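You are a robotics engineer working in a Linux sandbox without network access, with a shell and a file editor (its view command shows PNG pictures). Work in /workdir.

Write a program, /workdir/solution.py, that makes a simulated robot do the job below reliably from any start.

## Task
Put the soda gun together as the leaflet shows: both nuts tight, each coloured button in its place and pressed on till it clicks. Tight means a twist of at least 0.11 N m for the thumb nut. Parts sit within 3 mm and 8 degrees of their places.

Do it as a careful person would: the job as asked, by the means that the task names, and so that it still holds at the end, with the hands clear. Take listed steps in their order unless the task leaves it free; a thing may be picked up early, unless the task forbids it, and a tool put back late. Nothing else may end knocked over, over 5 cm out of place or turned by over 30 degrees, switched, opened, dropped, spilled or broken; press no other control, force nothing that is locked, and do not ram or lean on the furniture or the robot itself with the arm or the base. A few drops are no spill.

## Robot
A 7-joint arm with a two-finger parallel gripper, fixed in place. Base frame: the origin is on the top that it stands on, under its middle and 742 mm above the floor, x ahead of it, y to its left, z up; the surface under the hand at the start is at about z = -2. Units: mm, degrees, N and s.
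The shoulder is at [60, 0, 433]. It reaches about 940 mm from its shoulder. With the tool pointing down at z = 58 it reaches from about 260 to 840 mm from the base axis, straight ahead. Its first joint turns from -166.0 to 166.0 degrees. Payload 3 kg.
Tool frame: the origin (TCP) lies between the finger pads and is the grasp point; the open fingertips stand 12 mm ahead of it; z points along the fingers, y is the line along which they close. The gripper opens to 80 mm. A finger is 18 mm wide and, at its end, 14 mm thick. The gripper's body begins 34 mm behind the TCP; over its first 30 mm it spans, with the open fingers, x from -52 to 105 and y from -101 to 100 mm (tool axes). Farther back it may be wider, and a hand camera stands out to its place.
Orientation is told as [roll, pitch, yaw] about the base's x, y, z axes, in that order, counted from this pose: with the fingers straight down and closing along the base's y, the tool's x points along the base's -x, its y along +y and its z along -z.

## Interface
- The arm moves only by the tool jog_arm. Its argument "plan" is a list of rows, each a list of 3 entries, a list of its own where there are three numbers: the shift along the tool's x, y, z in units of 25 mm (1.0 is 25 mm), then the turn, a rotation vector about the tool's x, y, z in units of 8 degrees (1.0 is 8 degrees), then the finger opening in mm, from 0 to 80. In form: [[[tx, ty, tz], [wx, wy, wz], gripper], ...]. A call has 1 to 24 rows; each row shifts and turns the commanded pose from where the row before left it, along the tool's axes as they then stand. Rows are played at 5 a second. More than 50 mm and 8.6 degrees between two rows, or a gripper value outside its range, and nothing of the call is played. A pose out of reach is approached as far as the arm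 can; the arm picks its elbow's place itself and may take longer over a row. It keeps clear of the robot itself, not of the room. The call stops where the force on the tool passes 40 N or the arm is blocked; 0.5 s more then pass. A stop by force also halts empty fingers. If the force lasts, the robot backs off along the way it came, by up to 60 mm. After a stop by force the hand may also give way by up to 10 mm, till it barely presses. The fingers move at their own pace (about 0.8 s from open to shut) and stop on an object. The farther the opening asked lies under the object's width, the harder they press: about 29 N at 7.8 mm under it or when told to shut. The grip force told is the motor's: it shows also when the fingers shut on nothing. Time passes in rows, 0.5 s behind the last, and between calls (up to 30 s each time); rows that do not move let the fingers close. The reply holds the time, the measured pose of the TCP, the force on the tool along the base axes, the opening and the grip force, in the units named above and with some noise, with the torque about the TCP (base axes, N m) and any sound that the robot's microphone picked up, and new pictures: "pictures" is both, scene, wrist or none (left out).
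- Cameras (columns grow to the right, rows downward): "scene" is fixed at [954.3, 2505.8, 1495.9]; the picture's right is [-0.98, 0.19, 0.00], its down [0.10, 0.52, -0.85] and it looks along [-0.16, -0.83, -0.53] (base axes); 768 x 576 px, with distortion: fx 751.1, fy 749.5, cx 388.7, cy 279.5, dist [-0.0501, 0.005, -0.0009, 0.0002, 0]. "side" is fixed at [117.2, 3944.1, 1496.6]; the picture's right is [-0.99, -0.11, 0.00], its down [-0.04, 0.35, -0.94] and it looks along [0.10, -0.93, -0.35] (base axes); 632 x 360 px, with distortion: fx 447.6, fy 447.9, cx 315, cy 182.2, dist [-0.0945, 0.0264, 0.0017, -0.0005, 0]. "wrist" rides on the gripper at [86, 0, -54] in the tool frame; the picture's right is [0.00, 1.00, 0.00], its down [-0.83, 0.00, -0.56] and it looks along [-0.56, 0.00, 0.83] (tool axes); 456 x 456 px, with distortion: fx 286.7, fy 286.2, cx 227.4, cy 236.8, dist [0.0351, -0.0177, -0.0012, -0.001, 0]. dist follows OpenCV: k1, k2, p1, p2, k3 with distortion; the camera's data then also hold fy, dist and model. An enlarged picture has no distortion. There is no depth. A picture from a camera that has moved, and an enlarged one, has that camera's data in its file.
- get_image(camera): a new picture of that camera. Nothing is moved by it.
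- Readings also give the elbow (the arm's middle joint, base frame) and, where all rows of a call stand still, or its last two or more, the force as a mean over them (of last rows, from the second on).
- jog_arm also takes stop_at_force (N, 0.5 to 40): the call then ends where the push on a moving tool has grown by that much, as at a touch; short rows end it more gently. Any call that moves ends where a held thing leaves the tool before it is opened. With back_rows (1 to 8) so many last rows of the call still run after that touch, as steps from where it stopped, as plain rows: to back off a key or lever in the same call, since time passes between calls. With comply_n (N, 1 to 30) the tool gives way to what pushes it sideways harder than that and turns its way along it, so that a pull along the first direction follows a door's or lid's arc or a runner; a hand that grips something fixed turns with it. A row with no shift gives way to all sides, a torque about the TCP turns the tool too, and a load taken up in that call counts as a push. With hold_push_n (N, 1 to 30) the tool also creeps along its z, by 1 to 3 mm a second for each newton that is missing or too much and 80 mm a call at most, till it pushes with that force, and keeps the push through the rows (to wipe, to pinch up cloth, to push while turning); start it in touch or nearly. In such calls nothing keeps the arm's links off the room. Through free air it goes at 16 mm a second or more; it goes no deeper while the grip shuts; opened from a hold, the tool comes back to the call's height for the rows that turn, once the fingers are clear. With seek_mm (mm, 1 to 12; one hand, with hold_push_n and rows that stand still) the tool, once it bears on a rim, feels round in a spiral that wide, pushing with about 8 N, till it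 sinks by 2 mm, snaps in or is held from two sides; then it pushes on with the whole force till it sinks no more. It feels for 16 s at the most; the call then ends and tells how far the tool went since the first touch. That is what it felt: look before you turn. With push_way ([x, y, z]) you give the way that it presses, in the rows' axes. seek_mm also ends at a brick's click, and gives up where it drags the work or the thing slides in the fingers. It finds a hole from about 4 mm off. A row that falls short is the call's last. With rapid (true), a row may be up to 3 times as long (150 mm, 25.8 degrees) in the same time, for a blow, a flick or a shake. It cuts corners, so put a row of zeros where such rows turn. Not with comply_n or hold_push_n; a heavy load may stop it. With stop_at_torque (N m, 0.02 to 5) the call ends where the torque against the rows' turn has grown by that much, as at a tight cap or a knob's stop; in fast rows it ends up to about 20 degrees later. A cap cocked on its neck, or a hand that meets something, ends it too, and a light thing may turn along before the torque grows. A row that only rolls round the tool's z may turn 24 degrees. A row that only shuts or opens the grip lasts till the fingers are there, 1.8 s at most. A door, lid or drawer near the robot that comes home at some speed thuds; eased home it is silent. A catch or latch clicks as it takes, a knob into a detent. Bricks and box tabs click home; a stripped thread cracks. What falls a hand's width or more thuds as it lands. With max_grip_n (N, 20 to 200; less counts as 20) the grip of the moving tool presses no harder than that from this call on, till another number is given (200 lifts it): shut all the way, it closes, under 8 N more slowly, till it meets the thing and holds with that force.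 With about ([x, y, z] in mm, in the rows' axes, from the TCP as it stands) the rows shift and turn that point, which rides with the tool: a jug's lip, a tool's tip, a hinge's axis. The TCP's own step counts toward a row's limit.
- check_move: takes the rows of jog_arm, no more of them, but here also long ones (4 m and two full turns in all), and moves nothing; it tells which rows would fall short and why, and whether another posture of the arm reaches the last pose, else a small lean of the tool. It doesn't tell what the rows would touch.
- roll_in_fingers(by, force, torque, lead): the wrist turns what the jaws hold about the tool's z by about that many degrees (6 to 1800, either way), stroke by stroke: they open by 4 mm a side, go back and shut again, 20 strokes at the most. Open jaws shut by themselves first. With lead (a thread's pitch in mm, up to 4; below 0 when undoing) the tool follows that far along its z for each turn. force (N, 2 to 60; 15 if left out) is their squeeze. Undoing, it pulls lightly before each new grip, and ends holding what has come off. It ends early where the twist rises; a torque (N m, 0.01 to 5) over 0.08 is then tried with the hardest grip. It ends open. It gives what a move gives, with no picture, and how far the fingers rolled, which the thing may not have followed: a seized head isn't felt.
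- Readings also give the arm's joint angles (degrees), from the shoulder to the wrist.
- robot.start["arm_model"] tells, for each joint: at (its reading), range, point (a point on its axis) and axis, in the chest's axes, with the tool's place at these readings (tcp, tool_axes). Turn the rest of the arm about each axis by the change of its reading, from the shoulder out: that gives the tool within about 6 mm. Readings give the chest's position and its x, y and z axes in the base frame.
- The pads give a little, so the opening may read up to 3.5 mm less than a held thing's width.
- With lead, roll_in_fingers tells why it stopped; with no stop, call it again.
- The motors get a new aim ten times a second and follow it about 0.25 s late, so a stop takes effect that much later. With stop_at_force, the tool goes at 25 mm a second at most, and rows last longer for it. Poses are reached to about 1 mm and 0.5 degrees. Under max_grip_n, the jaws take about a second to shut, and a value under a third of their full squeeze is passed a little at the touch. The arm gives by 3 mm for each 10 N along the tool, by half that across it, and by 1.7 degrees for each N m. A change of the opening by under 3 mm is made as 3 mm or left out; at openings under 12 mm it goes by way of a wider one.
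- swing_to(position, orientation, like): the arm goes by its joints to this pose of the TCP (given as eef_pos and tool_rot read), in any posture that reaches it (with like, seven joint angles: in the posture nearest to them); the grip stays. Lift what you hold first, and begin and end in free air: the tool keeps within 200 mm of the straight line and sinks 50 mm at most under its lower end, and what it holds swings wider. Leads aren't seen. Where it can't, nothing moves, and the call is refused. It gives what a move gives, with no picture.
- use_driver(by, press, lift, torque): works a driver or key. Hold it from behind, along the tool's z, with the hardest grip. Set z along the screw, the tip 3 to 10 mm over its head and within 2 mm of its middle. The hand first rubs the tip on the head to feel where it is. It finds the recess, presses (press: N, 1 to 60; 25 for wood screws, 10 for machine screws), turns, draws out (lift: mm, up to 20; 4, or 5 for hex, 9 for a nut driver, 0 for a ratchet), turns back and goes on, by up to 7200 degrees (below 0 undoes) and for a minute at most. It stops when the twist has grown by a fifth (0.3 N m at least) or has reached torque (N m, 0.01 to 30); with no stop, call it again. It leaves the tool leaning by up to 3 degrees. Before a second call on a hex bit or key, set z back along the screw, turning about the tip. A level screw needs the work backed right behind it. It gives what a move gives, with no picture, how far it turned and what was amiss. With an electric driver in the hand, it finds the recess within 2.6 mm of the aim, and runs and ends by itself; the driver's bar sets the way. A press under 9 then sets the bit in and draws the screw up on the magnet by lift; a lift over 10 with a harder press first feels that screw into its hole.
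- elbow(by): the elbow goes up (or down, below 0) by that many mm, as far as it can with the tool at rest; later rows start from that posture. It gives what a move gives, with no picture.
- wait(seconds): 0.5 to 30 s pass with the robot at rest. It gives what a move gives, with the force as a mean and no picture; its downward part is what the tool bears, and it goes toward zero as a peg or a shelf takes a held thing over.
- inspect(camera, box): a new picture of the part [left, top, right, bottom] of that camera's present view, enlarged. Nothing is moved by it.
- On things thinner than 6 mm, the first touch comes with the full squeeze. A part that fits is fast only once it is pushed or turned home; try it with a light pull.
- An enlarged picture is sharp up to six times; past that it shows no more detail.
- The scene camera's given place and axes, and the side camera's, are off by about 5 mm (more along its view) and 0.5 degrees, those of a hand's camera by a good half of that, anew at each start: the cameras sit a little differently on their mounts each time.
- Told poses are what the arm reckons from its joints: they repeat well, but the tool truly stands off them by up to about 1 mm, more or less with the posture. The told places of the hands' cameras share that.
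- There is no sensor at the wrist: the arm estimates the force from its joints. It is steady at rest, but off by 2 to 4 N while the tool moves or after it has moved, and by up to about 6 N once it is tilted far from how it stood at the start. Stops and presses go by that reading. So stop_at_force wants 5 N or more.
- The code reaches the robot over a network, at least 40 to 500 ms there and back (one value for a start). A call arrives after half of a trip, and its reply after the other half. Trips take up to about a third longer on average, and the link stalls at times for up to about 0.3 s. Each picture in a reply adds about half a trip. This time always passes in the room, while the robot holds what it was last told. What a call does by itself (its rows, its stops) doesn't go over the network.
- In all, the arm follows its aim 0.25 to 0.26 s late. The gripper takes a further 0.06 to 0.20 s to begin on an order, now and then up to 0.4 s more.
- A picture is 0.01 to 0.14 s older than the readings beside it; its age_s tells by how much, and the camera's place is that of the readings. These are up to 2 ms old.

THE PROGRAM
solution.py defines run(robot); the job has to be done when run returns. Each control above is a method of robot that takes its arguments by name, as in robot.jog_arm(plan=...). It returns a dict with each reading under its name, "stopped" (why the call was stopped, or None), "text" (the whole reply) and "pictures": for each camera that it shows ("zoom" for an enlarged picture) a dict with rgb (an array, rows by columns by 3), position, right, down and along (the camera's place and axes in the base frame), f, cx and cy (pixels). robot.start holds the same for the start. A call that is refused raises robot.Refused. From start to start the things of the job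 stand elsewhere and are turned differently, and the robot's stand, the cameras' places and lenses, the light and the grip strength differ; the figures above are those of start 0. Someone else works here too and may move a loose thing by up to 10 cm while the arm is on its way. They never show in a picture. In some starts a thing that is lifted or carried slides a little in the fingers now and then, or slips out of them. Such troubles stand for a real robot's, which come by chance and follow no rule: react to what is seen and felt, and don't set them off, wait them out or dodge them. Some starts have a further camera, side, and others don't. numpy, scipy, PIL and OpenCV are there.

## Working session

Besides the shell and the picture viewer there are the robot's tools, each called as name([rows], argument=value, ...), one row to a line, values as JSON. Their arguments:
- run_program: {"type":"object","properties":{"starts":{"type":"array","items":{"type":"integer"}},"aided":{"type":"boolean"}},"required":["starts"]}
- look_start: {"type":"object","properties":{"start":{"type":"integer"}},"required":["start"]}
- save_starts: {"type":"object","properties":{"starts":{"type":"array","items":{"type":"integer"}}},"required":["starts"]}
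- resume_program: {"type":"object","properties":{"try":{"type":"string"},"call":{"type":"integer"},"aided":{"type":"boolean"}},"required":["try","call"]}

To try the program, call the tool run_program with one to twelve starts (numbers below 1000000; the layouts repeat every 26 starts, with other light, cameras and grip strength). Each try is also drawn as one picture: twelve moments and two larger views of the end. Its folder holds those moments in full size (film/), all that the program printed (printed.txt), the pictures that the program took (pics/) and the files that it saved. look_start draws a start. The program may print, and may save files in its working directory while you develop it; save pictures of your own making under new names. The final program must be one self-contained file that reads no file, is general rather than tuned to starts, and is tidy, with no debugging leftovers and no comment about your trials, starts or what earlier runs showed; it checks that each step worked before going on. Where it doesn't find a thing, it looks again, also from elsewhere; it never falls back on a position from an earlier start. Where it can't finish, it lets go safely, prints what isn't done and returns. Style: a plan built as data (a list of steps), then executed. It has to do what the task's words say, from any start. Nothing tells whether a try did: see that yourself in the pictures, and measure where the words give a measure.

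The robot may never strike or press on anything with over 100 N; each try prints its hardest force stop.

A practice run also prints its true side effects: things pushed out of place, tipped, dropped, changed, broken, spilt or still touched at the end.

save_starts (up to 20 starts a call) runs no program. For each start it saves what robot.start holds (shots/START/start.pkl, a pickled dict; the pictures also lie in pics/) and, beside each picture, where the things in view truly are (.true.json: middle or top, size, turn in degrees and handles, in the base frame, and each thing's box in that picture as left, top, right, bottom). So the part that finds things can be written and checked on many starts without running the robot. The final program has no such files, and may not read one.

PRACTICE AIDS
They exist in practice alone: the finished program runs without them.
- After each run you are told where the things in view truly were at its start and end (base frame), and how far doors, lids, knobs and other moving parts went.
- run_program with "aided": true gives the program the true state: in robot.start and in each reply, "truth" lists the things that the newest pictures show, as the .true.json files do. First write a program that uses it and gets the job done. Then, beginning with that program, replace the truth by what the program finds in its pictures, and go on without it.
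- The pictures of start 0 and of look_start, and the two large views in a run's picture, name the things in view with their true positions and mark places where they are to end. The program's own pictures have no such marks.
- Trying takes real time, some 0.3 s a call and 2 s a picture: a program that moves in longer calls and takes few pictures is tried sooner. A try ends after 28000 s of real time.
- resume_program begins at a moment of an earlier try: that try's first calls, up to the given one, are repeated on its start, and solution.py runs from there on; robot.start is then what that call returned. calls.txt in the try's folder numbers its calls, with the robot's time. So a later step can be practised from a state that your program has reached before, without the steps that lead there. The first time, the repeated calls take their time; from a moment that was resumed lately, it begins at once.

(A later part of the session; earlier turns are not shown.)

run_program(starts=[200,209,212,213,217,220,222,141,189,237,239,244], aided=true)

```text
start 200: the program ran to its end; ended at 1708 s after 972 calls; force stops 0; side effects: none; picture: runs/032_start200/film.png
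truly, at the start (base frame, mm): valve middle [757.0, 337.0, 15.0], turned 113.0 degrees; valve middle [645.0, 500.0, 15.0], turned -175.0 degrees; valve middle [486.0, 324.0, 15.0], turned -29.0 degrees; valve middle [493.0, 447.0, 15.0], turned 151.0 degrees; valve middle [554.0, 420.0, 15.0], turned -84.0 degrees; valve middle [481.0, 232.0, 18.0], turned -104.0 degrees; button plate middle [642.0, 102.0, 13.0], turned -122.0 degrees; thumb nut middle [351.0, 241.0, 6.0], turned -78.0 degrees; thumb nut middle [224.0, 42.0, 6.0], turned 155.0 degrees; red button middle [470.0, -27.0, 3.0], turned 83.0 degrees; orange button middle [347.0, -242.0, 3.0], turned 31.0 degrees; blue button middle [504.0, -61.0, 3.0], turned 87.0 degrees; leaflet middle [760.0, -55.0, 122.0], turned -121.0 degrees
truly, at the end (base frame, mm): valve middle [495.0, 159.0, 67.0], turned 179.0 degrees; valve middle [513.0, 179.0, 67.0], turned -84.0 degrees; valve middle [475.0, 176.0, 67.0], turned -6.0 degrees; valve middle [478.0, 139.0, 67.0], turned -177.0 degrees; valve middle [494.0, 196.0, 67.0], turned -115.0 degrees; valve middle [458.0, 156.0, 67.0], turned 118.0 degrees; button plate middle [485.0, 168.0, 70.0], turned -131.0 degrees; thumb nut middle [449.0, 125.0, 82.0], turned -39.0 degrees; thumb nut middle [522.0, 210.0, 82.0], turned 140.0 degrees; red button middle [494.0, 196.0, 83.0], turned -107.0 degrees; yellow button middle [513.0, 179.0, 83.0], turned -35.0 degrees; white button middle [475.0, 176.0, 83.0], turned -161.0 degrees; orange button middle [495.0, 159.0, 83.0], turned 76.0 degrees; green button middle [458.0, 156.0, 83.0], turned -143.0 degrees; blue button middle [478.0, 139.0, 83.0], turned -59.0 degrees; plate rest middle [642.0, 102.0, 3.0],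 turned -122.0 degrees
put in valve 1: injected drop
put in valve 1: no clear way was found
put in valve 2: injected drop
put in valve 2: no clear way was found
put on the button plate: injected drop
put on the orange button: injected drop
put on the orange button: no clear way was found
put on the green button: no clear way was found
The soda gun is put together.

start 209: the program ran to its end; ended at 1627 s after 907 calls; force stops 0; side effects: none; picture: runs/032_start209/film.png
truly, at the start (base frame, mm): valve middle [438.0, 210.0, 14.0], turned -165.0 degrees; valve middle [544.0, 349.0, 11.0], turned -120.0 degrees; valve middle [433.0, 435.0, 11.0], turned 174.0 degrees; valve middle [567.0, 401.0, 11.0], turned 19.0 degrees; valve middle [318.0, 226.0, 11.0], turned -169.0 degrees; valve middle [380.0, 325.0, 11.0], turned -82.0 degrees; button plate middle [696.0, 196.0, 9.0], turned -121.0 degrees; thumb nut middle [323.0, -107.0, 2.0], turned -100.0 degrees; thumb nut middle [434.0, 310.0, 2.0], turned 169.0 degrees; red button middle [531.0, 18.0, -1.0], turned 148.0 degrees; yellow button middle [547.0, 122.0, -1.0], turned 45.0 degrees; white button middle [260.0, -139.0, -1.0], turned -19.0 degrees; orange button middle [501.0, -94.0, -1.0], turned -12.0 degrees; green button middle [456.0, -109.0, -1.0], turned 146.0 degrees; blue button middle [496.0, -17.0, -1.0], turned -123.0 degrees; valve stand middle [636.0, 344.0, 0.0], turned -132.0 degrees
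truly, at the end (base frame, mm): valve middle [500.0, 157.0, 63.0], turned -56.0 degrees; valve middle [499.0, 194.0, 63.0], turned -27.0 degrees; valve middle [518.0, 177.0, 63.0], turned -176.0 degrees; button plate middle [491.0, 165.0, 66.0], turned -132.0 degrees; thumb nut middle [527.0, 207.0, 78.0], turned 177.0 degrees; thumb nut middle [453.0, 123.0, 78.0], turned -141.0 degrees; red button middle [499.0, 194.0, 80.0], turned 164.0 degrees; yellow button middle [518.0, 177.0, 80.0], turned 3.0 degrees; white button middle [481.0, 174.0, 80.0], turned 23.0 degrees; orange button middle [500.0, 157.0, 80.0], turned 71.0 degrees; green button middle [463.0, 154.0, 80.0], turned 139.0 degrees; blue button middle [482.0, 136.0, 80.0], turned -60.0 degrees; leaflet middle [768.0, -37.0, 136.0], turned -125.0 degrees; plate rest middle [697.0, 194.0, 0.0], turned -123.0 degrees; valve stand middle [636.0, 344.0, 0.0], turned -132.0 degrees
put in valve 1: injected drop
put in valve 5: injected drop
put on the button plate: injected drop
put on the blue button: injected drop
The soda gun is put together.

start 212: the program ran to its end; ended at 1839 s after 1106 calls; force stops 0; side effects: none; picture: runs/032_start212/film.png
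truly, at the start (base frame, mm): valve middle [168.0, 355.0, 10.0], turned -178.0 degrees; valve middle [498.0, 371.0, 10.0], turned -144.0 degrees; valve middle [459.0, 294.0, 10.0], turned 86.0 degrees; valve middle [416.0, 101.0, 10.0], turned 92.0 degrees; valve middle [464.0, 333.0, 10.0], turned 115.0 degrees; valve middle [403.0, 183.0, 13.0], turned -34.0 degrees; button plate middle [305.0, 333.0, 8.0], turned -5.0 degrees; thumb nut middle [297.0, 62.0, 1.0], turned -71.0 degrees; thumb nut middle [793.0, 231.0, 1.0], turned 40.0 degrees; red button middle [798.0, 337.0, -2.0], turned -124.0 degrees; yellow button middle [534.0, 378.0, -2.0], turned 78.0 degrees; white button middle [727.0, 92.0, -2.0], turned 102.0 degrees; orange button middle [518.0, 54.0, -2.0], turned -49.0 degrees; green button middle [552.0, 99.0, -2.0], turned -9.0 degrees; blue button middle [514.0, 322.0, -2.0], turned 132.0 degrees
truly, at the end (base frame, mm): 
put in valve 3: injected drop
put in valve 3: no clear way was found
put in valve 3: no clear way was found
put in valve 5: injected drop
put in valve 5: no clear way was found
put in valve 6: injected drop
put on the button plate: injected drop
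put on thumb nut 2: injected drop
put on the yellow button: injected drop
put on the yellow button: no clear way was found
The soda gun is put together.

start 213: the program ran to its end; ended at 2137 s after 920 calls; force stops 0; side effects: gun green is still touched; picture: runs/032_start213/film.png
truly, at the start (base frame, mm): 
truly, at the end (base frame, mm): button plate middle [460.0, 213.0, 73.0], turned -133.0 degrees; thumb nut middle [422.0, 172.0, 85.0], turned 90.0 degrees; thumb nut middle [499.0, 254.0, 85.0], turned -136.0 degrees; green button middle [324.0, 17.0, 61.0], turned 20.0 degrees; leaflet middle [707.0, -33.0, 127.0], turned -130.0 degrees; plate rest middle [694.0, 239.0, 7.0], turned -121.0 degrees
put in valve 6: injected drop
put in valve 6: no clear way was found
put on the button plate: injected drop
put on thumb nut 1: injected drop
put on the red button: injected drop
put on the green button: injected drop
put on the green button: no clear way was found
put on the green button: the button is still in the hand
put on the green button: the button is still in the hand
put on the green button: the button is still in the hand
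put on the green button: the button is still in the hand
put on the green button: the button is still in the hand
Not done: put on the green button; press the green button home; take the hand away

start 217: the program ran to its end; ended at 1980 s after 1089 calls; force stops 0; side effects: none; picture: runs/032_start217/film.png
truly, at the start (base frame, mm): valve middle [386.0, -448.0, 16.0], turned -137.0 degrees; valve middle [242.0, -633.0, 16.0], turned -145.0 degrees; valve middle [149.0, -596.0, 16.0], turned 9.0 degrees; valve middle [290.0, -641.0, 16.0], turned -111.0 degrees; valve middle [422.0, -389.0, 16.0], turned -15.0 degrees; valve middle [293.0, -480.0, 19.0], turned 12.0 degrees; button plate middle [272.0, -725.0, 15.0], turned 138.0 degrees; thumb nut middle [370.0, -398.0, 8.0], turned -48.0 degrees
truly, at the end (base frame, mm): 
put on thumb nut 1: the held thing left the tool; the commanded pose is now the measured one
put on thumb nut 1: injected drop
put on thumb nut 2: no clear way was found
put on thumb nut 2: stopped in row 5: the held thing left the tool; the commanded pose is now the measured one
put on thumb nut 2: no clear way was found
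put on the white button: injected drop
put on the green button: the held thing left the tool; the commanded pose is now the measured one
put on the green button: no clear way was found
The soda gun is put together.

start 220: the program ran to its end; ended at 1569 s after 795 calls; force stops 0; side effects: none; picture: runs/032_start220/film.png
truly, at the start (base frame, mm): 
truly, at the end (base frame, mm): valve middle [168.0, -505.0, 60.0], turned 17.0 degrees; valve middle [205.0, -505.0, 60.0], turned -122.0 degrees; valve middle [149.0, -486.0, 60.0], turned -150.0 degrees; valve middle [167.0, -467.0, 60.0], turned 128.0 degrees; valve middle [187.0, -524.0, 60.0], turned -120.0 degrees; valve middle [186.0, -486.0, 60.0], turned 132.0 degrees; button plate middle [177.0, -496.0, 63.0], turned 135.0 degrees; thumb nut middle [217.0, -535.0, 76.0], turned 91.0 degrees; thumb nut middle [137.0, -456.0, 76.0], turned -35.0 degrees; red button middle [205.0, -505.0, 77.0], turned -41.0 degrees; yellow button middle [187.0, -524.0, 77.0], turned 120.0 degrees; white button middle [186.0, -486.0, 77.0], turned 166.0 degrees; orange button middle [168.0, -505.0, 77.0], turned -33.0 degrees; green button middle [167.0, -467.0, 77.0], turned -23.0 degrees; blue button middle [149.0, -486.0, 77.0], turned -88.0 degrees; plate rest middle [195.0, -710.0, -3.0], turned 157.0 degrees
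put in valve 1: injected drop
put on the button plate: injected drop
put on the orange button: injected drop
The soda gun is put together.

start 222: the program ran to its end; ended at 845 s after 586 calls; force stops 0; side effects: none; picture: runs/032_start222/film.png
truly, at the start (base frame, mm): 
truly, at the end (base frame, mm): valve middle [696.0, 372.0, 6.0], turned 91.0 degrees; button plate middle [543.0, 166.0, 16.0], turned 174.0 degrees; thumb nut middle [432.0, 395.0, 9.0], turned 99.0 degrees; valve stand middle [648.0, 298.0, 7.0], turned 10.0 degrees; plate rest middle [543.0, 166.0, 6.0], turned 174.0 degrees
put in valve 1: injected drop
put in valve 2: injected drop
put in valve 5: injected drop
put in valve 5: no clear way was found
put in valve 6: the fingers missed the valve
put in valve 6: the fingers missed the valve
put in valve 6: the fingers missed the valve
put in valve 6: the fingers missed the valve
put in valve 6: the fingers missed the valve
put in valve 6: the fingers missed the valve
put in valve 6: stopped in row 2: the force on the tool changed by as much as was asked; the commanded pose now lies on the row's line, as far along as the tool got
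Not done: put in valve 6; put on the button plate; put on thumb nut 1; run down thumb nut 1; tighten thumb nut 1; put on thumb nut 2; run down thumb nut 2; tighten thumb nut 2; put on the yellow button; press the yellow button home; put on the orange button; press the orange button home; put on the blue button; press the blue button home; put on the red button; press the red button home; put on the white button; press the white button home; put on the green button; press the green button home; take the hand away

start 141: the program ran to its end; ended at 1959 s after 1071 calls; force stops 0; side effects: none; picture: runs/032_start141/film.png
truly, at the start (base frame, mm): valve middle [779.0, 345.0, 17.0], turned 65.0 degrees; valve middle [730.0, 353.0, 17.0], turned -172.0 degrees; valve middle [514.0, 2.0, 17.0], turned -28.0 degrees; valve middle [392.0, 288.0, 17.0], turned 167.0 degrees; valve middle [655.0, 261.0, 17.0], turned 74.0 degrees; valve middle [442.0, 289.0, 17.0], turned -25.0 degrees; button plate middle [679.0, 133.0, 17.0], turned -133.0 degrees; thumb nut middle [499.0, 48.0, 9.0], turned -60.0 degrees; thumb nut middle [289.0, 22.0, 9.0], turned -98.0 degrees; red button middle [425.0, 9.0, 6.0], turned 141.0 degrees; yellow button middle [208.0, 167.0, 6.0], turned -111.0 degrees; white button middle [219.0, -29.0, 6.0], turned 23.0 degrees; orange button middle [305.0, -111.0, 6.0], turned -15.0 degrees; green button middle [319.0, -154.0, 6.0], turned 172.0 degrees; blue button middle [235.0, 61.0, 6.0], turned -31.0 degrees; leaflet middle [603.0, -158.0, 134.0], turned -135.0 degrees
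truly, at the end (base frame, mm): valve middle [430.0, 158.0, 69.0], turned -30.0 degrees; valve middle [449.0, 178.0, 69.0], turned 168.0 degrees; valve middle [449.0, 140.0, 69.0], turned 59.0 degrees; valve middle [487.0, 178.0, 69.0], turned 91.0 degrees; valve middle [468.0, 160.0, 69.0], turned 61.0 degrees; valve middle [469.0, 197.0, 69.0], turned -25.0 degrees; button plate middle [458.0, 168.0, 72.0], turned -135.0 degrees; thumb nut middle [498.0, 208.0, 85.0], turned -106.0 degrees; thumb nut middle [419.0, 129.0, 85.0], turned -94.0 degrees; red button middle [469.0, 197.0, 86.0], turned 164.0 degrees; yellow button middle [487.0, 178.0, 86.0], turned -62.0 degrees; white button middle [449.0, 178.0, 86.0], turned 23.0 degrees; orange button middle [468.0, 160.0, 86.0], turned 138.0 degrees; green button middle [430.0, 158.0, 86.0], turned -152.0 degrees; blue button middle [449.0, 140.0, 86.0], turned -43.0 degrees; leaflet middle [603.0, -158.0, 134.0], turned -135.0 degrees
put in valve 1: injected drop
put in valve 1: the valve is no longer where it was
put in valve 2: injected drop
put in valve 3: injected drop
put in valve 3: no clear way was found
put on the button plate: the button plate had to be drawn clear first
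put on the button plate: the button plate had to be drawn clear first
put on the button plate: injected drop
put on the button plate: the button plate needs a better grip
put on the button plate: stopped in row 6: the held thing left the tool; the commanded pose is now the measured one
put on the red button: injected drop
put on the green button: injected drop
The soda gun is put together.

start 189: the program ran to its end; ended at 1574 s after 878 calls; force stops 0; side effects: none; picture: runs/032_start189/film.png
truly, at the start (base frame, mm): 
truly, at the end (base frame, mm): 
put in valve 4: injected drop
put in valve 4: no clear way was found
put on the button plate: the button plate had to be drawn clear first
put on the button plate: the button plate needs a better grip
put on the button plate: the fingers missed the button plate
put on the button plate: injected drop
put on the green button: injected drop
The soda gun is put together.

start 237: the program ran to its end; ended at 1491 s after 916 calls; force stops 0; side effects: none; picture: runs/032_start237/film.png
truly, at the start (base frame, mm): valve middle [304.0, 123.0, 20.0], turned 88.0 degrees; valve middle [399.0, 287.0, 17.0], turned 96.0 degrees; valve middle [229.0, 178.0, 17.0], turned -87.0 degrees; valve middle [413.0, 327.0, 17.0], turned -105.0 degrees; valve middle [294.0, 206.0, 20.0], turned -53.0 degrees; valve middle [82.0, 344.0, 17.0], turned 131.0 degrees; button plate middle [212.0, 304.0, 17.0], turned 5.0 degrees; thumb nut middle [560.0, 84.0, 9.0], turned -109.0 degrees; thumb nut middle [335.0, 312.0, 9.0], turned -146.0 degrees; red button middle [734.0, 188.0, 6.0], turned -148.0 degrees; yellow button middle [574.0, 342.0, 6.0], turned -79.0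 degrees; white button middle [375.0, 43.0, 6.0], turned -171.0 degrees; orange button middle [729.0, 310.0, 6.0], turned -121.0 degrees; green button middle [479.0, 310.0, 6.0], turned -85.0 degrees; blue button middle [388.0, 1.0, 6.0], turned -110.0 degrees; plate rest middle [212.0, 304.0, 6.0], turned 5.0 degrees
truly, at the end (base frame, mm): valve middle [334.0, 156.0, 69.0], turned 110.0 degrees; valve middle [362.0, 181.0, 69.0], turned 45.0 degrees; valve middle [216.0, 190.0, 5.0], turned 47.0 degrees; valve middle [361.0, 155.0, 69.0], turned 149.0 degrees; valve middle [335.0, 182.0, 69.0], turned 73.0 degrees; button plate middle [212.0, 304.0, 17.0], turned 5.0 degrees; thumb nut middle [560.0, 84.0, 9.0], turned -109.0 degrees; thumb nut middle [335.0, 312.0, 9.0], turned -146.0 degrees; red button middle [734.0, 188.0, 6.0], turned -148.0 degrees; yellow button middle [574.0, 342.0, 6.0], turned -79.0 degrees; white button middle [375.0, 43.0, 6.0], turned -171.0 degrees; orange button middle [729.0, 310.0, 6.0], turned -121.0 degrees; green button middle [479.0, 310.0, 6.0], turned -85.0 degrees; blue button middle [388.0, 1.0, 6.0], turned -110.0 degrees; plate rest middle [212.0, 304.0, 6.0], turned 5.0 degrees; valve stand middle [131.0, 163.0, 6.0], turned -1.0 degrees
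put in valve 4: injected drop
put in valve 6: the valve had to be drawn clear first
put in valve 6: the valve had to be drawn clear first
put in valve 6: the valve had to be drawn clear first
put in valve 6: the valve had to be drawn clear first
put in valve 6: the valve had to be drawn clear first
put in valve 6: the valve had to be drawn clear first
put in valve 6: the valve had to be drawn clear first
Not done: put in valve 6; put on the button plate; put on thumb nut 1; run down thumb nut 1; tighten thumb nut 1; put on thumb nut 2; run down thumb nut 2; tighten thumb nut 2; put on the yellow button; press the yellow button home; put on the orange button; press the orange button home; put on the blue button; press the blue button home; put on the red button; press the red button home; put on the white button; press the white button home; put on the green button; press the green button home; take the hand away

start 239: the program ran to its end; ended at 2029 s after 1081 calls; force stops 1, the hardest at 41 N; side effects: none; picture: runs/032_start239/film.png
truly, at the start (base frame, mm): valve middle [649.0, 138.0, 18.0], turned -30.0 degrees; button plate middle [687.0, 244.0, 18.0], turned -112.0 degrees; thumb nut middle [565.0, 183.0, 9.0], turned -149.0 degrees; yellow button middle [498.0, -13.0, 6.0], turned -37.0 degrees; orange button middle [423.0, 56.0, 6.0], turned 176.0 degrees; leaflet middle [707.0, -33.0, 127.0], turned -130.0 degrees
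truly, at the end (base frame, mm): 
put in valve 4: injected drop
put on the button plate: injected drop
put on the blue button: injected drop
put on the blue button: no clear way was found
put on the blue button: no clear way was found
put on the white button: injected drop
put on the white button: no clear way was found
put on the white button: no clear way was found
put on the green button: no clear way was found
The soda gun is put together.

start 244: the program ran to its end; ended at 1675 s after 944 calls; force stops 0; side effects: none; picture: runs/032_start244/film.png
truly, at the start (base frame, mm): valve middle [614.0, 515.0, 12.0], turned 143.0 degrees; valve middle [546.0, 158.0, 12.0], turned -159.0 degrees; valve middle [725.0, 385.0, 12.0], turned 85.0 degrees; valve middle [572.0, 225.0, 12.0], turned -73.0 degrees; valve middle [798.0, 371.0, 12.0], turned 58.0 degrees; valve middle [506.0, 496.0, 12.0], turned 28.0 degrees; button plate middle [672.0, 269.0, 10.0], turned -127.0 degrees; thumb nut middle [305.0, 213.0, 3.0], turned -179.0 degrees; thumb nut middle [656.0, 118.0, 3.0], turned -36.0 degrees; red button middle [231.0, 122.0, 0.0], turned -131.0 degrees; yellow button middle [592.0, 138.0, 0.0], turned 145.0 degrees; orange button middle [411.0, 60.0, 0.0], turned 149.0 degrees; green button middle [248.0, 162.0, 0.0], turned -102.0 degrees; blue button middle [506.0, 95.0, 0.0], turned -144.0 degrees; leaflet middle [685.0, -91.0, 116.0], turned -136.0 degrees; plate rest middle [672.0, 269.0, 0.0], turned -127.0 degrees
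truly, at the end (base frame, mm): valve middle [463.0, 225.0, 64.0], turned -12.0 degrees; valve middle [480.0, 246.0, 64.0], turned -86.0 degrees; valve middle [500.0, 229.0, 64.0], turned 37.0 degrees; button plate middle [473.0, 217.0, 67.0], turned -130.0 degrees; thumb nut middle [437.0, 174.0, 79.0], turned -138.0 degrees; thumb nut middle [509.0, 260.0, 79.0], turned -15.0 degrees; red button middle [480.0, 246.0, 80.0], turned 168.0 degrees; yellow button middle [500.0, 229.0, 80.0], turned -110.0 degrees; white button middle [463.0, 225.0, 80.0], turned 61.0 degrees; orange button middle [483.0, 208.0, 80.0], turned -176.0 degrees; green button middle [446.0, 204.0, 80.0], turned -152.0 degrees; blue button middle [466.0, 187.0, 80.0], turned -119.0 degrees; leaflet middle [685.0, -91.0, 116.0], turned -136.0 degrees; plate rest middle [672.0, 269.0, 0.0], turned -127.0 degrees; valve stand middle [613.0, 399.0, 1.0], turned -130.0 degrees
put in valve 2: injected drop
put in valve 4: injected drop
put in valve 4: no clear way was found
put in valve 5: injected drop
put on thumb nut 1: injected drop
put on thumb nut 2: injected drop
put on the orange button: the button had to be drawn clear first
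put on the green button: no clear way was found
The soda gun is put together.
```

```bash
cd /workdir && ls && wc -l src/*.py && cat tmp/seg.sh tmp/sum.sh tmp/ed.py tmp/build.py tmp/drop.py
```

```text
dev
pics
runs
shots
solution.py
src
start0
tmp
   20 src/10_head.py
  152 src/20_geometry.py
  110 src/30_camera.py
  227 src/40_arm.py
   76 src/50_gun.py
  333 src/60_parts.py
  197 src/70_bench.py
  157 src/80_scout.py
  235 src/85_handler.py
  220 src/90_fitter.py
 1727 total
#!/bin/bash
# seg.sh RUN "step" [lines] [width]: log of a step
awk "/^STEP /{if(p) exit} /^STEP .*$2/{p=1} p{print}" /workdir/runs/$1/dbg.txt | sed -e "s/{'position[^}]*}//" -e 's/ Tz [-0-9.]*//' -e "s/{'stop_at_force': \([0-9.]*\)}/S\1/" -e 's/,//g' -e 's/  */ /g' -e 's/the force on the tool changed by as much as was asked/FORCE/' | grep -vE " wait |refine" | head -${3:-60} | cut -c1-${4:-200}
#!/bin/bash
# one line for each step; arg 2: grep filter
grep -E "^STEP|^END|^< (height_above|height_on|check_grip|pick)|^> (feel_in|drag|set_down|sweep)|NOTHING|PRINT|REFUSED|Error" /workdir/runs/$1/dbg.txt | uniq | sed -e 's/^[<>] //' -e 's/height_above/h/' -e 's/height_on/on/' -e 's/check_grip held/cg/' -e 's/pick held/pk/' -e 's/  */ /g' -e 's/ lean / /' -e 's/ real [0-9]*//' -e 's/ call / #/' -e 's/put [io]n //' -e 's/the //g' | cut -c1-130 | tr '\n' ';' | sed 's/STEP/\n/g' | grep -E "${2:-.}" | cut -c1-${3:-600}; echo
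def sub(f,old,new):
    f='/workdir/'+(f if '/' in f else 'src/'+f); s=open(f).read(); assert s.count(old)==1,(f,s.count(old),old[:60]); open(f,'w').write(s.replace(old,new))
def between(f,a,b,new):
    f='/workdir/'+(f if '/' in f else 'src/'+f); s=open(f).read(); assert s.count(a)==1,(f,s.count(a),a); i=s.index(a); j=s.index(b,i) if b else len(s); open(f,'w').write(s[:i]+new+s[j:])
"""build.py [stop=..] [resume=RUN:stepname] [tries=N] [extra=file]"""
import sys,glob,pickle,base64
o=dict(a.split('=',1) for a in sys.argv[1:])
s=''.join(open(f).read() for f in sorted(glob.glob('/workdir/src/*.py')))+open('/workdir/dev/hook.py').read()+open('/workdir/dev/main.py').read()
s+='STOP=%r\n'%o.get('stop')
if 'resume' in o:
    run,step=o['resume'].split(':'); S=pickle.load(open('/workdir/runs/%s/extra.pkl'%run,'rb'))['snap']
    n=[k for k,v in S.items() if step in v['step']][0]; print('resume call',n,S[n]['step'])
    s+='import base64\nRESUME=pickle.loads(base64.b64decode(%r))\n'%base64.b64encode(pickle.dumps(S[n]))
else: s+='RESUME=None\n'
if 'tries' in o: s+='TRIES=%s\n'%o['tries']
if 'extra' in o: s+=open(o['extra']).read()
open('/workdir/solution.py','w').write(s); compile(s,'solution.py','exec')

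import random
_pick=Handler.pick
def drop(s):
    dbg('INJECT drop at',s.arm.place); s.arm.grip(min(s.arm.width+6,80)); s.arm.grip(0)
    raise Trouble('injected drop')
def pick(s,part):
    _pick(s,part)
    R=STATE.setdefault('rng',random.Random(int(abs(s.arm.mount[0])*1e6)))
    k=len(s.bench.fitted)
    if STATE.get('dropped')!=k and R.random()<(0.7 if part.kind is PLATE else 0.25):
        STATE['dropped']=k
        if R.random()<0.5:
            to=unit((s.bench.gun.origin-s.arm.place)*[1,1,0])*R.uniform(10,50)
            s.arm.move(shifted(s.arm.pose,35*Z),shifted(s.arm.pose,45*Z+to),stop_at_force=12)
        drop(s)
Handler.pick=pick
```

```bash
cd /workdir && cat src/10_head.py src/20_geometry.py src/30_camera.py src/40_arm.py
```

```text
"""Puts the soda gun together as its leaflet shows: valves, button plate, thumb nuts, buttons.

Everything is found with the hand camera, by laying the known shapes on the edges in its pictures.
Units are mm, degrees and N. A pose of the hand is [x, y, z, yaw, tilt]; the tilt is a turn about
the line along which the fingers close, and raises the camera where it is positive.
The gun's frame lies on its top, amid the six bores: x points to the nozzle, y to the label.
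"""
import heapq
from contextlib import suppress
from dataclasses import dataclass, replace
from functools import lru_cache
from itertools import combinations, product

import cv2
import numpy as np
from numpy.lib.stride_tricks import sliding_window_view
from numpy.linalg import norm
from scipy.optimize import least_squares, linear_sum_assignment
from scipy.spatial.transform import Rotation

# ---------------------------------------------------------------- geometry

X, Y, Z = np.eye(3)
FINGERS_DOWN = np.diag([-1.0, 1.0, -1.0])


class Trouble(Exception):
    """Something did not go as planned; the step may be tried again."""


class NoWay(Trouble):
    """No clear path was found; the hand is still in free air."""


def turn(vector):
    return Rotation.from_rotvec(vector, degrees=True).as_matrix()


def unit(vectors):
    return vectors / np.maximum(norm(vectors, axis=-1, keepdims=True), 1e-9)


def wrap(angle, low=-180.0):
    return (angle - low) % 360 + low


def bearing(vector):
    return np.degrees(np.arctan2(vector[..., 1], vector[..., 0]))


def heading(angle):
    angle = np.radians(angle)
    return np.stack([np.cos(angle), np.sin(angle), np.zeros_like(angle)], -1)


def hand_axes(yaw, tilt):
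    return turn(np.multiply.outer(yaw, Z)) @ FINGERS_DOWN @ turn(np.multiply.outer(tilt, Y))


def shifted(poses, shift):
    return np.concatenate([poses[..., :3] + shift, poses[..., 3:]], -1)


def stations(stops, spacing):
    """The stops, with rows put between them so that no value changes by more than its spacing."""
    return np.concatenate([np.linspace(one, other, int(np.abs((other - one) / spacing).max()) + 2)
                           for one, other in zip(stops, stops[1:])])


@dataclass
class Frame:
    """An upright frame."""
    origin: np.ndarray
    yaw: float

    def along(self, vectors):
        return np.asarray(vectors, float) @ turn(self.yaw * Z).T

    def at(self, points):
        return self.origin + self.along(points)

    def local(self, points):
        return (points - self.origin) @ turn(self.yaw * Z)

    def edges(self, edges):
        return self.at(edges[0]), self.along(edges[1])

    def solids(self, solids):
        return [solid.moved(self.origin, turn(self.yaw * Z)) for solid in solids]


@dataclass
class Solid:
    """A box; a radius rounds the edges along its z, as far as to make it a cylinder."""
    middle: np.ndarray
    axes: np.ndarray
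    half: np.ndarray
    radius: float = 0.0

    def moved(self, place, axes):
        return Solid(place + axes @ self.middle, axes @ self.axes, self.half, self.radius)

    def skin(self, spacing=np.inf):
        """Points on its faces; without a spacing, its corners."""
        ticks = [np.linspace(-half, half, int(2 * half / spacing) + 2) for half in self.half]
        points = np.array(list(product(*ticks)))
        return self.middle + points[(np.abs(points) == self.half).any(1)] @ self.axes.T

    def distance(self, points):
        x, y, z = np.moveaxis(np.abs((points - self.middle) @ self.axes) - self.half, -1, 0)
        return beyond(beyond(x + self.radius, y + self.radius) - self.radius, z)


def beyond(one, other):
    """The distance from a corner, given the distances from its two faces."""
    return np.where((one > 0) & (other > 0), np.sqrt(one ** 2 + other ** 2), np.maximum(one, other))


def box(*spans):
    low, high = np.sort(np.array(spans, float)).T
    return Solid((low + high) / 2, np.eye(3), (high - low) / 2)


def axes_about(axis, toward=(0.6, 0.7, 0.4)):
    """Axes with z along the axis, and x leaning toward the other direction."""
    across = unit(np.cross(axis, np.add(toward, (1e-3, 2e-3, 0))))
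    return np.stack([np.cross(across, axis), across, axis], 1)


def rod(start, end, radius):
    start, end = np.array(start, float), np.array(end, float)
    half = np.array([radius, radius, norm(end - start) / 2])
    return Solid((start + end) / 2, axes_about(unit(end - start)), half, radius)


def clearance(points, solids, enough=100.0):
    """How far each point is from the nearest solid, but no more than enough."""
    cloud = points.reshape(-1, 3)
    low, high = cloud.min(0), cloud.max(0)
    gaps = np.full(points.shape[:-1], enough)
    for solid in solids:
        if norm(solid.middle - solid.middle.clip(low, high)) < norm(solid.half) + enough:
            gaps = np.minimum(gaps, solid.distance(points))
    return gaps


def choices(*ranges):
    """Every combination of the values, as one array for each range."""
    return np.array(list(product(*ranges)), float).T


def circle(centre, radius, count=24):
    """Edges are pairs of points and tangents; these run counterclockwise."""
    angles = np.arange(count) * 360 / count
    return centre + radius * heading(angles), heading(angles + 90)


def line(start, end, count=16):
    start, end = np.array(start, float), np.array(end, float)
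    shares = (np.arange(count)[:, None] + 0.5) / count
    return start + shares * (end - start), np.tile(unit(end - start), (count, 1))


def joined(edges):
    return tuple(np.concatenate(column) for column in zip(*edges))


def rectangle(left, right, near, far, z=0.0, count=16):
    corners = [(left, near, z), (right, near, z), (right, far, z), (left, far, z)]
    return joined([line(corners[i - 1], corners[i], count) for i in range(4)])


# ---------------------------------------------------------------- pictures

CAMERA_PLACE = np.array([86.0, 0.0, -54.0])
CAMERA_AXES = np.array([[0.0, 1.0, 0.0], [-0.827, 0.0, -0.562], [-0.562, 0.0, 0.827]]).T


class Shot:
    """An enlarged picture of the hand camera. mount: how that camera is off (shift, turn)."""

    def __init__(self, picture, mount):
        self.rgb = picture["rgb"].astype(np.float32)
        self.tone = cv2.GaussianBlur(self.rgb, (0, 0), 0.8)
        self.size = self.rgb.shape[0]
        self.focal = picture["f"]
        self.middle = np.array([picture["cx"], picture["cy"]])
        self.told_eye = np.array(picture["position"], float)
        self.told_axes = np.stack([picture[key] for key in ("right", "down", "along")], 1)
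        self.open = np.pad(np.ones((self.size - 6,) * 2, np.uint8), 3)
        self.remount(mount)

    def remount(self, mount):
        self.eye = self.told_eye + self.told_axes @ mount[:3]
        self.axes = self.told_axes @ turn(mount[3:])

    def pixels(self, points):
        seen = (points - self.eye) @ self.axes
        return self.middle + self.focal * seen[..., :2] / np.maximum(seen[..., 2:], 1.0)

    def scale(self, point):
        """Pixels for each mm at that point."""
        return self.focal / max((point - self.eye) @ self.axes[:, 2], 1.0)

    def hide(self, solids):
        """Rules out the parts of the picture that these solids cover."""
        for solid in solids:
            corners = solid.skin()
            if ((corners - self.eye) @ self.axes[:, 2]).max() > 0:
                hull = cv2.convexHull(self.pixels(corners).round().astype(np.int32))
                cv2.fillConvexPoly(self.open, hull, 0)
        return self

    def shows(self, points):
        return sample(self.open, self.pixels(points), cv2.INTER_NEAREST) > 0

    def on_level(self, pixels, z):
        rays = np.c_[(pixels - self.middle) / self.focal, np.ones(len(pixels))] @ self.axes.T
        return self.eye + rays * (z - self.eye[2]) / rays[:, 2:]

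    def colours(self, points):
        return sample(self.tone, self.pixels(points))

    def across(self, points, tangents):
        """Where edges lie in the picture, and their normals there (outward on a circle)."""
        pixels = self.pixels(points)
        ahead = unit(self.pixels(points + 0.05 * tangents) - pixels)
        return pixels, np.stack([-ahead[..., 1], ahead[..., 0]], -1)

    def snap(self, points, tangents, reach, polarity=0):
        """The strongest picture edge within reach pixels of each point: place, normal, contrast."""
        pixels, normals = self.across(points, tangents)
        offsets = np.arange(-np.ceil(reach) - 0.5, np.ceil(reach) + 0.6, 0.25)
        profile = sample(self.tone, pixels[:, None] + offsets[:, None] * normals[:, None],
                         cv2.INTER_CUBIC)
        steps, offsets = profile[:, 4:] - profile[:, :-4], offsets[2:-2]
        contrast = polarity * steps.sum(2) / 1.7 if polarity else norm(steps, axis=2)
        best = contrast.argmax(1)
        peak = (best > 0) & (best < len(offsets) - 1) & self.shows(points)
        return pixels + offsets[best, None] * normals, normals, contrast.max(1).clip(0) * peak


def sample(image, pixels, method=cv2.INTER_LINEAR):
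    flat = pixels.reshape(-1, 2).astype(np.float32)
    rows = np.resize(flat, (len(flat) // 1024 + 1, 1024, 2))
    values = cv2.remap(image, rows, None, method, borderMode=cv2.BORDER_REPLICATE)
    return values.reshape(-1, *image.shape[2:])[:len(flat)].reshape(
        *pixels.shape[:-1], *image.shape[2:])


def fit(model, guess, shots, reaches, slack, polarity=0):
    """Lays model(values, shot) -> edges on the pictures.

    reaches: how far to look for an edge in each round (mm). slack: how far each value may be
    expected from the guess. Gives the values and the share of the edges that the pictures bear out.
    """
    guess = values = np.array(guess, float)

    def gaps(trial, targets):
        return np.concatenate([((shot.pixels(model(trial, shot)[0]) - place) * normal).sum(1) / scale
                               for shot, (place, normal, scale) in zip(shots, targets)])

    for reach in reaches:
        targets, weights, shown = [], [], []
        for shot in shots:
            points, tangents = model(values, shot)
            scale = shot.scale(points.mean(0))
            place, normal, contrast = shot.snap(points, tangents, max(reach * scale, 2), polarity)
            targets.append((place, normal, max(reach * scale / 3, 0.7)))
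            weights.append(np.clip((contrast - 1.5) / 4, 0, 1))
            shown.append(shot.shows(points))
        weight = np.concatenate(weights)

        def residuals(trial):
            gap = gaps(trial, targets)
            return np.r_[weight * gap / np.sqrt(1 + gap ** 2 / 2), (trial - guess) / slack]

        values = least_squares(residuals, values, x_scale=slack, max_nfev=15).x
    close = np.abs(gaps(values, targets)) < 1.5
    return values, (weight * close).sum() / max(np.concatenate(shown).sum(), 1)


# ---------------------------------------------------------------- the arm

SHOULDER = np.array([60.0, 0.0, 433.0])
UPPER_ARM, FOREARM = 326.6, 392.8
LEVERS = np.array([1, 1, 1, 0.7, 0.4, 0.4, 0.15])  # how much each joint moves the hand
STAND = [box((-205, 140), (-135, 210), (78, 100)), rod((0, 0, 0), (0, 0, 80), 105),
         box((-90, 135), (-92, 92), (100, 200)), rod((60, 0, 200), (60, 0, 350), 70)]
PALM = [box((-19, 19), (-101, 101), (-60, -34)), box((-24, 24), (-101, 101), (-100, -60)),
        box((-52, -19), (-16, 16), (-86, -50)), box((73, 108), (-14, 14), (-88, -52)),
        box((24, 73), (-14, 14), (-108, -72))]


def fingers(opening):
    """Pads and shanks in the tool's frame."""
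    return [box((-half, half), side * (opening / 2 + np.array(across)), along) for side in (-1, 1)
            for half, across, along in ((9, (0, 14), (-6, 12)), (10, (3, 20), (-17, -6)),
                                        (10.5, (6, 26), (-34, -17)))]


def poses_for(target, point, yaw, tilt):
    """The poses that bring a point, given in the tool's frame, to the target."""
    place = target - np.einsum("...ij,...j", hand_axes(yaw, tilt), point)
    return np.concatenate([place, np.stack([yaw, tilt], -1)], -1)


def view_poses(target, distance, yaw, tilt):
    """The poses that have the target in the middle of the camera's view."""
    return poses_for(target, CAMERA_PLACE + np.multiply.outer(distance, CAMERA_AXES[:, 2]), yaw, tilt)


def eyes_at(poses):
    return poses[:, :3] + hand_axes(poses[:, 3], poses[:, 4]) @ CAMERA_PLACE


def strain(poses):
    """Roughly how awkward each pose is for the arm; infinite where it is surely out of reach."""
    pointing = hand_axes(poses[:, 3], poses[:, 4])[..., 2]
    flange = poses[:, :3] - 207 * pointing - SHOULDER
    outward, side = heading(bearing(flange)), heading(bearing(flange) + 90)
    wrist = flange + 88 * unit(np.cross(side, pointing))
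    span = norm(wrist, axis=1)

    def pitch(vectors):
        return np.degrees(np.arctan2((vectors * outward).sum(1), -vectors[:, 2]))

    fold = np.arccos(((span ** 2 + FOREARM ** 2 - UPPER_ARM ** 2) / (2 * span * FOREARM)).clip(-1, 1))
    bend = pitch(wrist) - np.degrees(fold) - 12 - pitch(pointing)
    twist = wrap(poses[:, 3] - bearing(flange), -132)
    lean = np.degrees(np.arcsin((pointing * side).sum(1)))
    costs = sum(np.interp(value, limits, (3, 0, 0, 3), 8, 8) for value, limits in (
        (span, (245, 310, 670, 714)), (bend, (-26, -10, 150, 170)), (lean, (-53, -5, 5, 53)),
        (twist, (-100, -70, 165, 195)), ((wrist * outward).sum(1), (150, 200, 800, 900))))
    return np.where(span < 730, costs.clip(0, 10), np.inf)


class Linkage:
    """The arm's joints, as the robot describes them. Postures are rows of joint angles."""

    def __init__(self, start):
        self.model = {key: np.array(value, float) for key, value in start["arm_model"].items()}
        self.chest = np.array(start["chest position"], float)
        self.low, self.high = (self.model["range"] + [4, -4]).T

    def frames(self, postures):
        """The tool's place and axes, and a point and the direction of each joint's axis."""
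        model, shift, pivots, hinges = self.model, self.chest, [], []
        axes = np.tile(np.eye(3), (len(postures), 1, 1))
        for angles, point, axis in zip((postures - model["at"]).T, model["point"], unit(model["axis"])):
            pivots.append(shift + axes @ point)
            hinges.append(axes @ axis)
            axes = axes @ turn(np.outer(angles, axis))
            shift = pivots[-1] - axes @ point
        return (shift + axes @ model["tcp"], axes @ model["tool_axes"].T,
                np.stack(pivots, 1), np.stack(hinges, 1))

    def solve(self, pose, postures):
        """The postures that reach the pose, as far as they are found from the given ones."""
        goal = hand_axes(*pose[3:])
        for _ in range(30 if len(postures) else 0):
            place, axes, pivots, hinges = self.frames(postures)
            spin = Rotation.from_matrix(goal @ axes.transpose(0, 2, 1)).as_rotvec()
            miss = np.c_[(pose[:3] - place) / 300, spin]
            there = norm(miss, axis=1) < 1e-3
            slopes = np.concatenate([np.cross(hinges, place[:, None] - pivots) / 300, hinges], 2)
            slopes[(postures <= self.low) | (postures >= self.high)] *= 0.2
            damped = slopes.transpose(0, 2, 1) @ slopes + 1e-3 * np.eye(6)
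            steps = np.degrees(slopes @ np.linalg.solve(damped, miss[..., None]))[..., 0]
            steps /= np.maximum(np.abs(steps).max(1, keepdims=True) / 25, 1)
            postures = (postures + steps).clip(self.low, self.high)
            if there.all():
                break
        return postures[there] if len(postures) else postures

    def postures_for(self, pose):
        """Postures that reach the pose, with the elbow and the wrist turned in various ways."""
        way = bearing(pose[:3] - 207 * hand_axes(*pose[3:])[:, 2] - SHOULDER)
        seeds = [[way - elbow, 30, elbow, 125, wrist, 30, wrap(way - pose[3] - wrist, self.low[6] - 15)]
                 for elbow, wrist in product((0, -35, 35), (0, -80, 80, -155, 155))]
        return self.solve(pose, np.clip(seeds, self.low, self.high))

    def discomfort(self, postures):
        cramp = (12 - np.minimum(postures - self.low, self.high - postures)).clip(0).sum(1)
        return np.abs(postures[:, 2]) + np.abs(postures[:, 4]) / 2 + 5 * cramp


class Arm:
    """Moves the hand along straight lines, and keeps its readings."""

    def __init__(self, robot):
        self.robot = robot
        self.lens = robot.start["pictures"]["wrist"]
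        self.linkage = Linkage(robot.start)
        self.mount = np.zeros(6)
        self.heard = ""
        self.note(robot.start)
        self.opening = float(np.clip(self.width, 0, 80))

    def note(self, reply, aim=None):
        """Keeps a reply's readings. aim: where the call should have ended, if nothing stopped it."""
        self.reply = reply
        self.place = np.array(reply["eef_pos"], float)
        self.axes = Rotation.from_euler("xyz", reply["tool_rot"], degrees=True).as_matrix()
        self.axes = self.axes @ FINGERS_DOWN
        self.joints = np.array(reply["joint angles"], float)
        self.width = reply["width"]
        self.heard += "".join(row for row in reply["text"].splitlines() if row.startswith("heard"))
        self.aim_place, self.aim_axes = aim or (self.place, self.axes)

    @property
    def pose(self):
        tilt = np.degrees(np.arctan2(self.axes[2, 0], -self.axes[2, 2]))
        return np.r_[self.place, bearing(self.axes[:, 1]) - 90, tilt]

    def rows(self, poses, step, swing=7.5):
        """The rows that lead through the poses, by at most step mm and swing degrees each."""
        rows, place, axes = [], self.aim_place, self.aim_axes
        start = np.r_[place, self.pose[3:]]
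        for end in poses:
            end = np.r_[end[:3], wrap(end[3], start[3] - 180), end[4]]
            count = int(max(norm(end[:3] - start[:3]) / step, norm(end[3:] - start[3:]) / swing)) + 1
            for pose in np.linspace(start, end, count + 1)[1:]:
                new_axes = hand_axes(*pose[3:])
                spin = Rotation.from_matrix(axes.T @ new_axes).as_rotvec(degrees=True)
                spin *= min(1, (swing + 1) / max(norm(spin), 1e-9))
                rows.append([((pose[:3] - place) @ axes / 25).tolist(), (spin / 8).tolist(),
                             self.opening])
                place, axes = pose[:3], axes @ turn(spin)
            start = end
        return rows

    def can_follow(self, poses):
        """Whether the robot itself finds that it can go through the poses from here."""
        return "every row is in reach" in self.robot.check_move(plan=self.rows(poses, 35))["text"]

    def go(self, *poses, step=35.0, **guards):
        """Goes through the poses; tells whether it got to the last without a stop."""
        rows = self.rows(poses, step)
        for first in range(0, len(rows), 24):
            reply = self.robot.jog_arm(plan=rows[first:first + 24], **guards)
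            if reply["stopped"] or "out of reach" in reply["text"]:
                self.note(reply)
                return False
            self.note(reply, (poses[-1][:3], hand_axes(*poses[-1][3:])))
        return True

    def move(self, *poses, **options):
        """Goes through free air, and learns from the miss where the arm's own aim lies."""
        if not self.go(*poses, **options):
            raise Trouble(self.reply["stopped"] or "a pose was out of reach")
        miss = Rotation.from_matrix(self.axes @ self.aim_axes.T).as_rotvec(degrees=True)
        self.aim_place = self.aim_place + 0.4 * (self.place - self.aim_place)
        self.aim_axes = turn(0.4 * miss) @ self.aim_axes

    def swing(self, goal):
        """Goes to these joint angles, in legs that are nearly straight; tells whether the robot would."""
        for longest in (50, 12):
            legs = int(np.abs((goal - self.joints) * LEVERS).max() / longest) + 1
            with suppress(self.robot.Refused):
                for joints in np.linspace(self.joints, goal, legs + 1)[1:]:
                    self.swing_leg(joints)
                return True
        return False

    def swing_leg(self, joints):
        (place,), (axes,), _, _ = self.linkage.frames(joints[None])
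        angles = Rotation.from_matrix(axes @ FINGERS_DOWN).as_euler("xyz", degrees=True)
        reply = self.robot.swing_to(position=place.tolist(), orientation=angles.tolist(), like=joints.tolist())
        self.note(reply, None if reply["stopped"] else (place, axes))
        if reply["stopped"]:
            raise Trouble(reply["stopped"])

    def hold_still(self, count, **options):
        reply = self.robot.jog_arm(plan=[[[0, 0, 0], [0, 0, 0], self.opening]] * count, **options)
        self.note(reply, None if options or reply["stopped"] else (self.aim_place, self.aim_axes))

    def grip(self, opening):
        self.opening = float(opening)
        self.hold_still(2)

    def twist(self, angle):
        """Turns the hand about its own axis; clockwise from above if the angle is positive."""
        count = int(abs(angle) / 15) + 1
        self.note(self.robot.jog_arm(plan=[[[0, 0, 0], [0, 0, angle / count / 8], self.opening]] * count))
        if self.reply["stopped"]:
            raise Trouble(self.reply["stopped"])

    def roll(self, **options):
        """Turns what is between the fingers; tells whether that ended at the torque asked for."""
        self.note(self.robot.roll_in_fingers(**options))
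        self.opening = float(np.clip(self.width, 0, 80))
        return "torque asked" in (self.reply["stopped"] or "")

    def shoot(self, point=None, radius=None):
        """A picture of what lies within radius of the point, or of the whole view."""
        size = self.lens["rgb"].shape[0]
        middle, half = np.full(2, size / 2), size / 2
        if point is not None:
            seen = ((point - self.place) @ self.axes - CAMERA_PLACE) @ CAMERA_AXES - self.mount[:3]
            scale = self.lens["f"] / max(seen[2], 1.0)
            half = np.clip(radius * scale, size / 12, size / 2)
            middle = np.clip([self.lens["cx"], self.lens["cy"]] + scale * seen[:2], half, size - half)
        area = np.round(np.r_[middle - half, middle + half]).astype(int).tolist()
        self.note(self.robot.wait(seconds=0.5), (self.aim_place, self.aim_axes))
        shot = Shot(self.robot.inspect(camera="wrist", box=area)["pictures"]["zoom"], self.mount)
        return shot.hide([solid.moved(self.place, self.axes) for solid in fingers(self.width + 2)])
```

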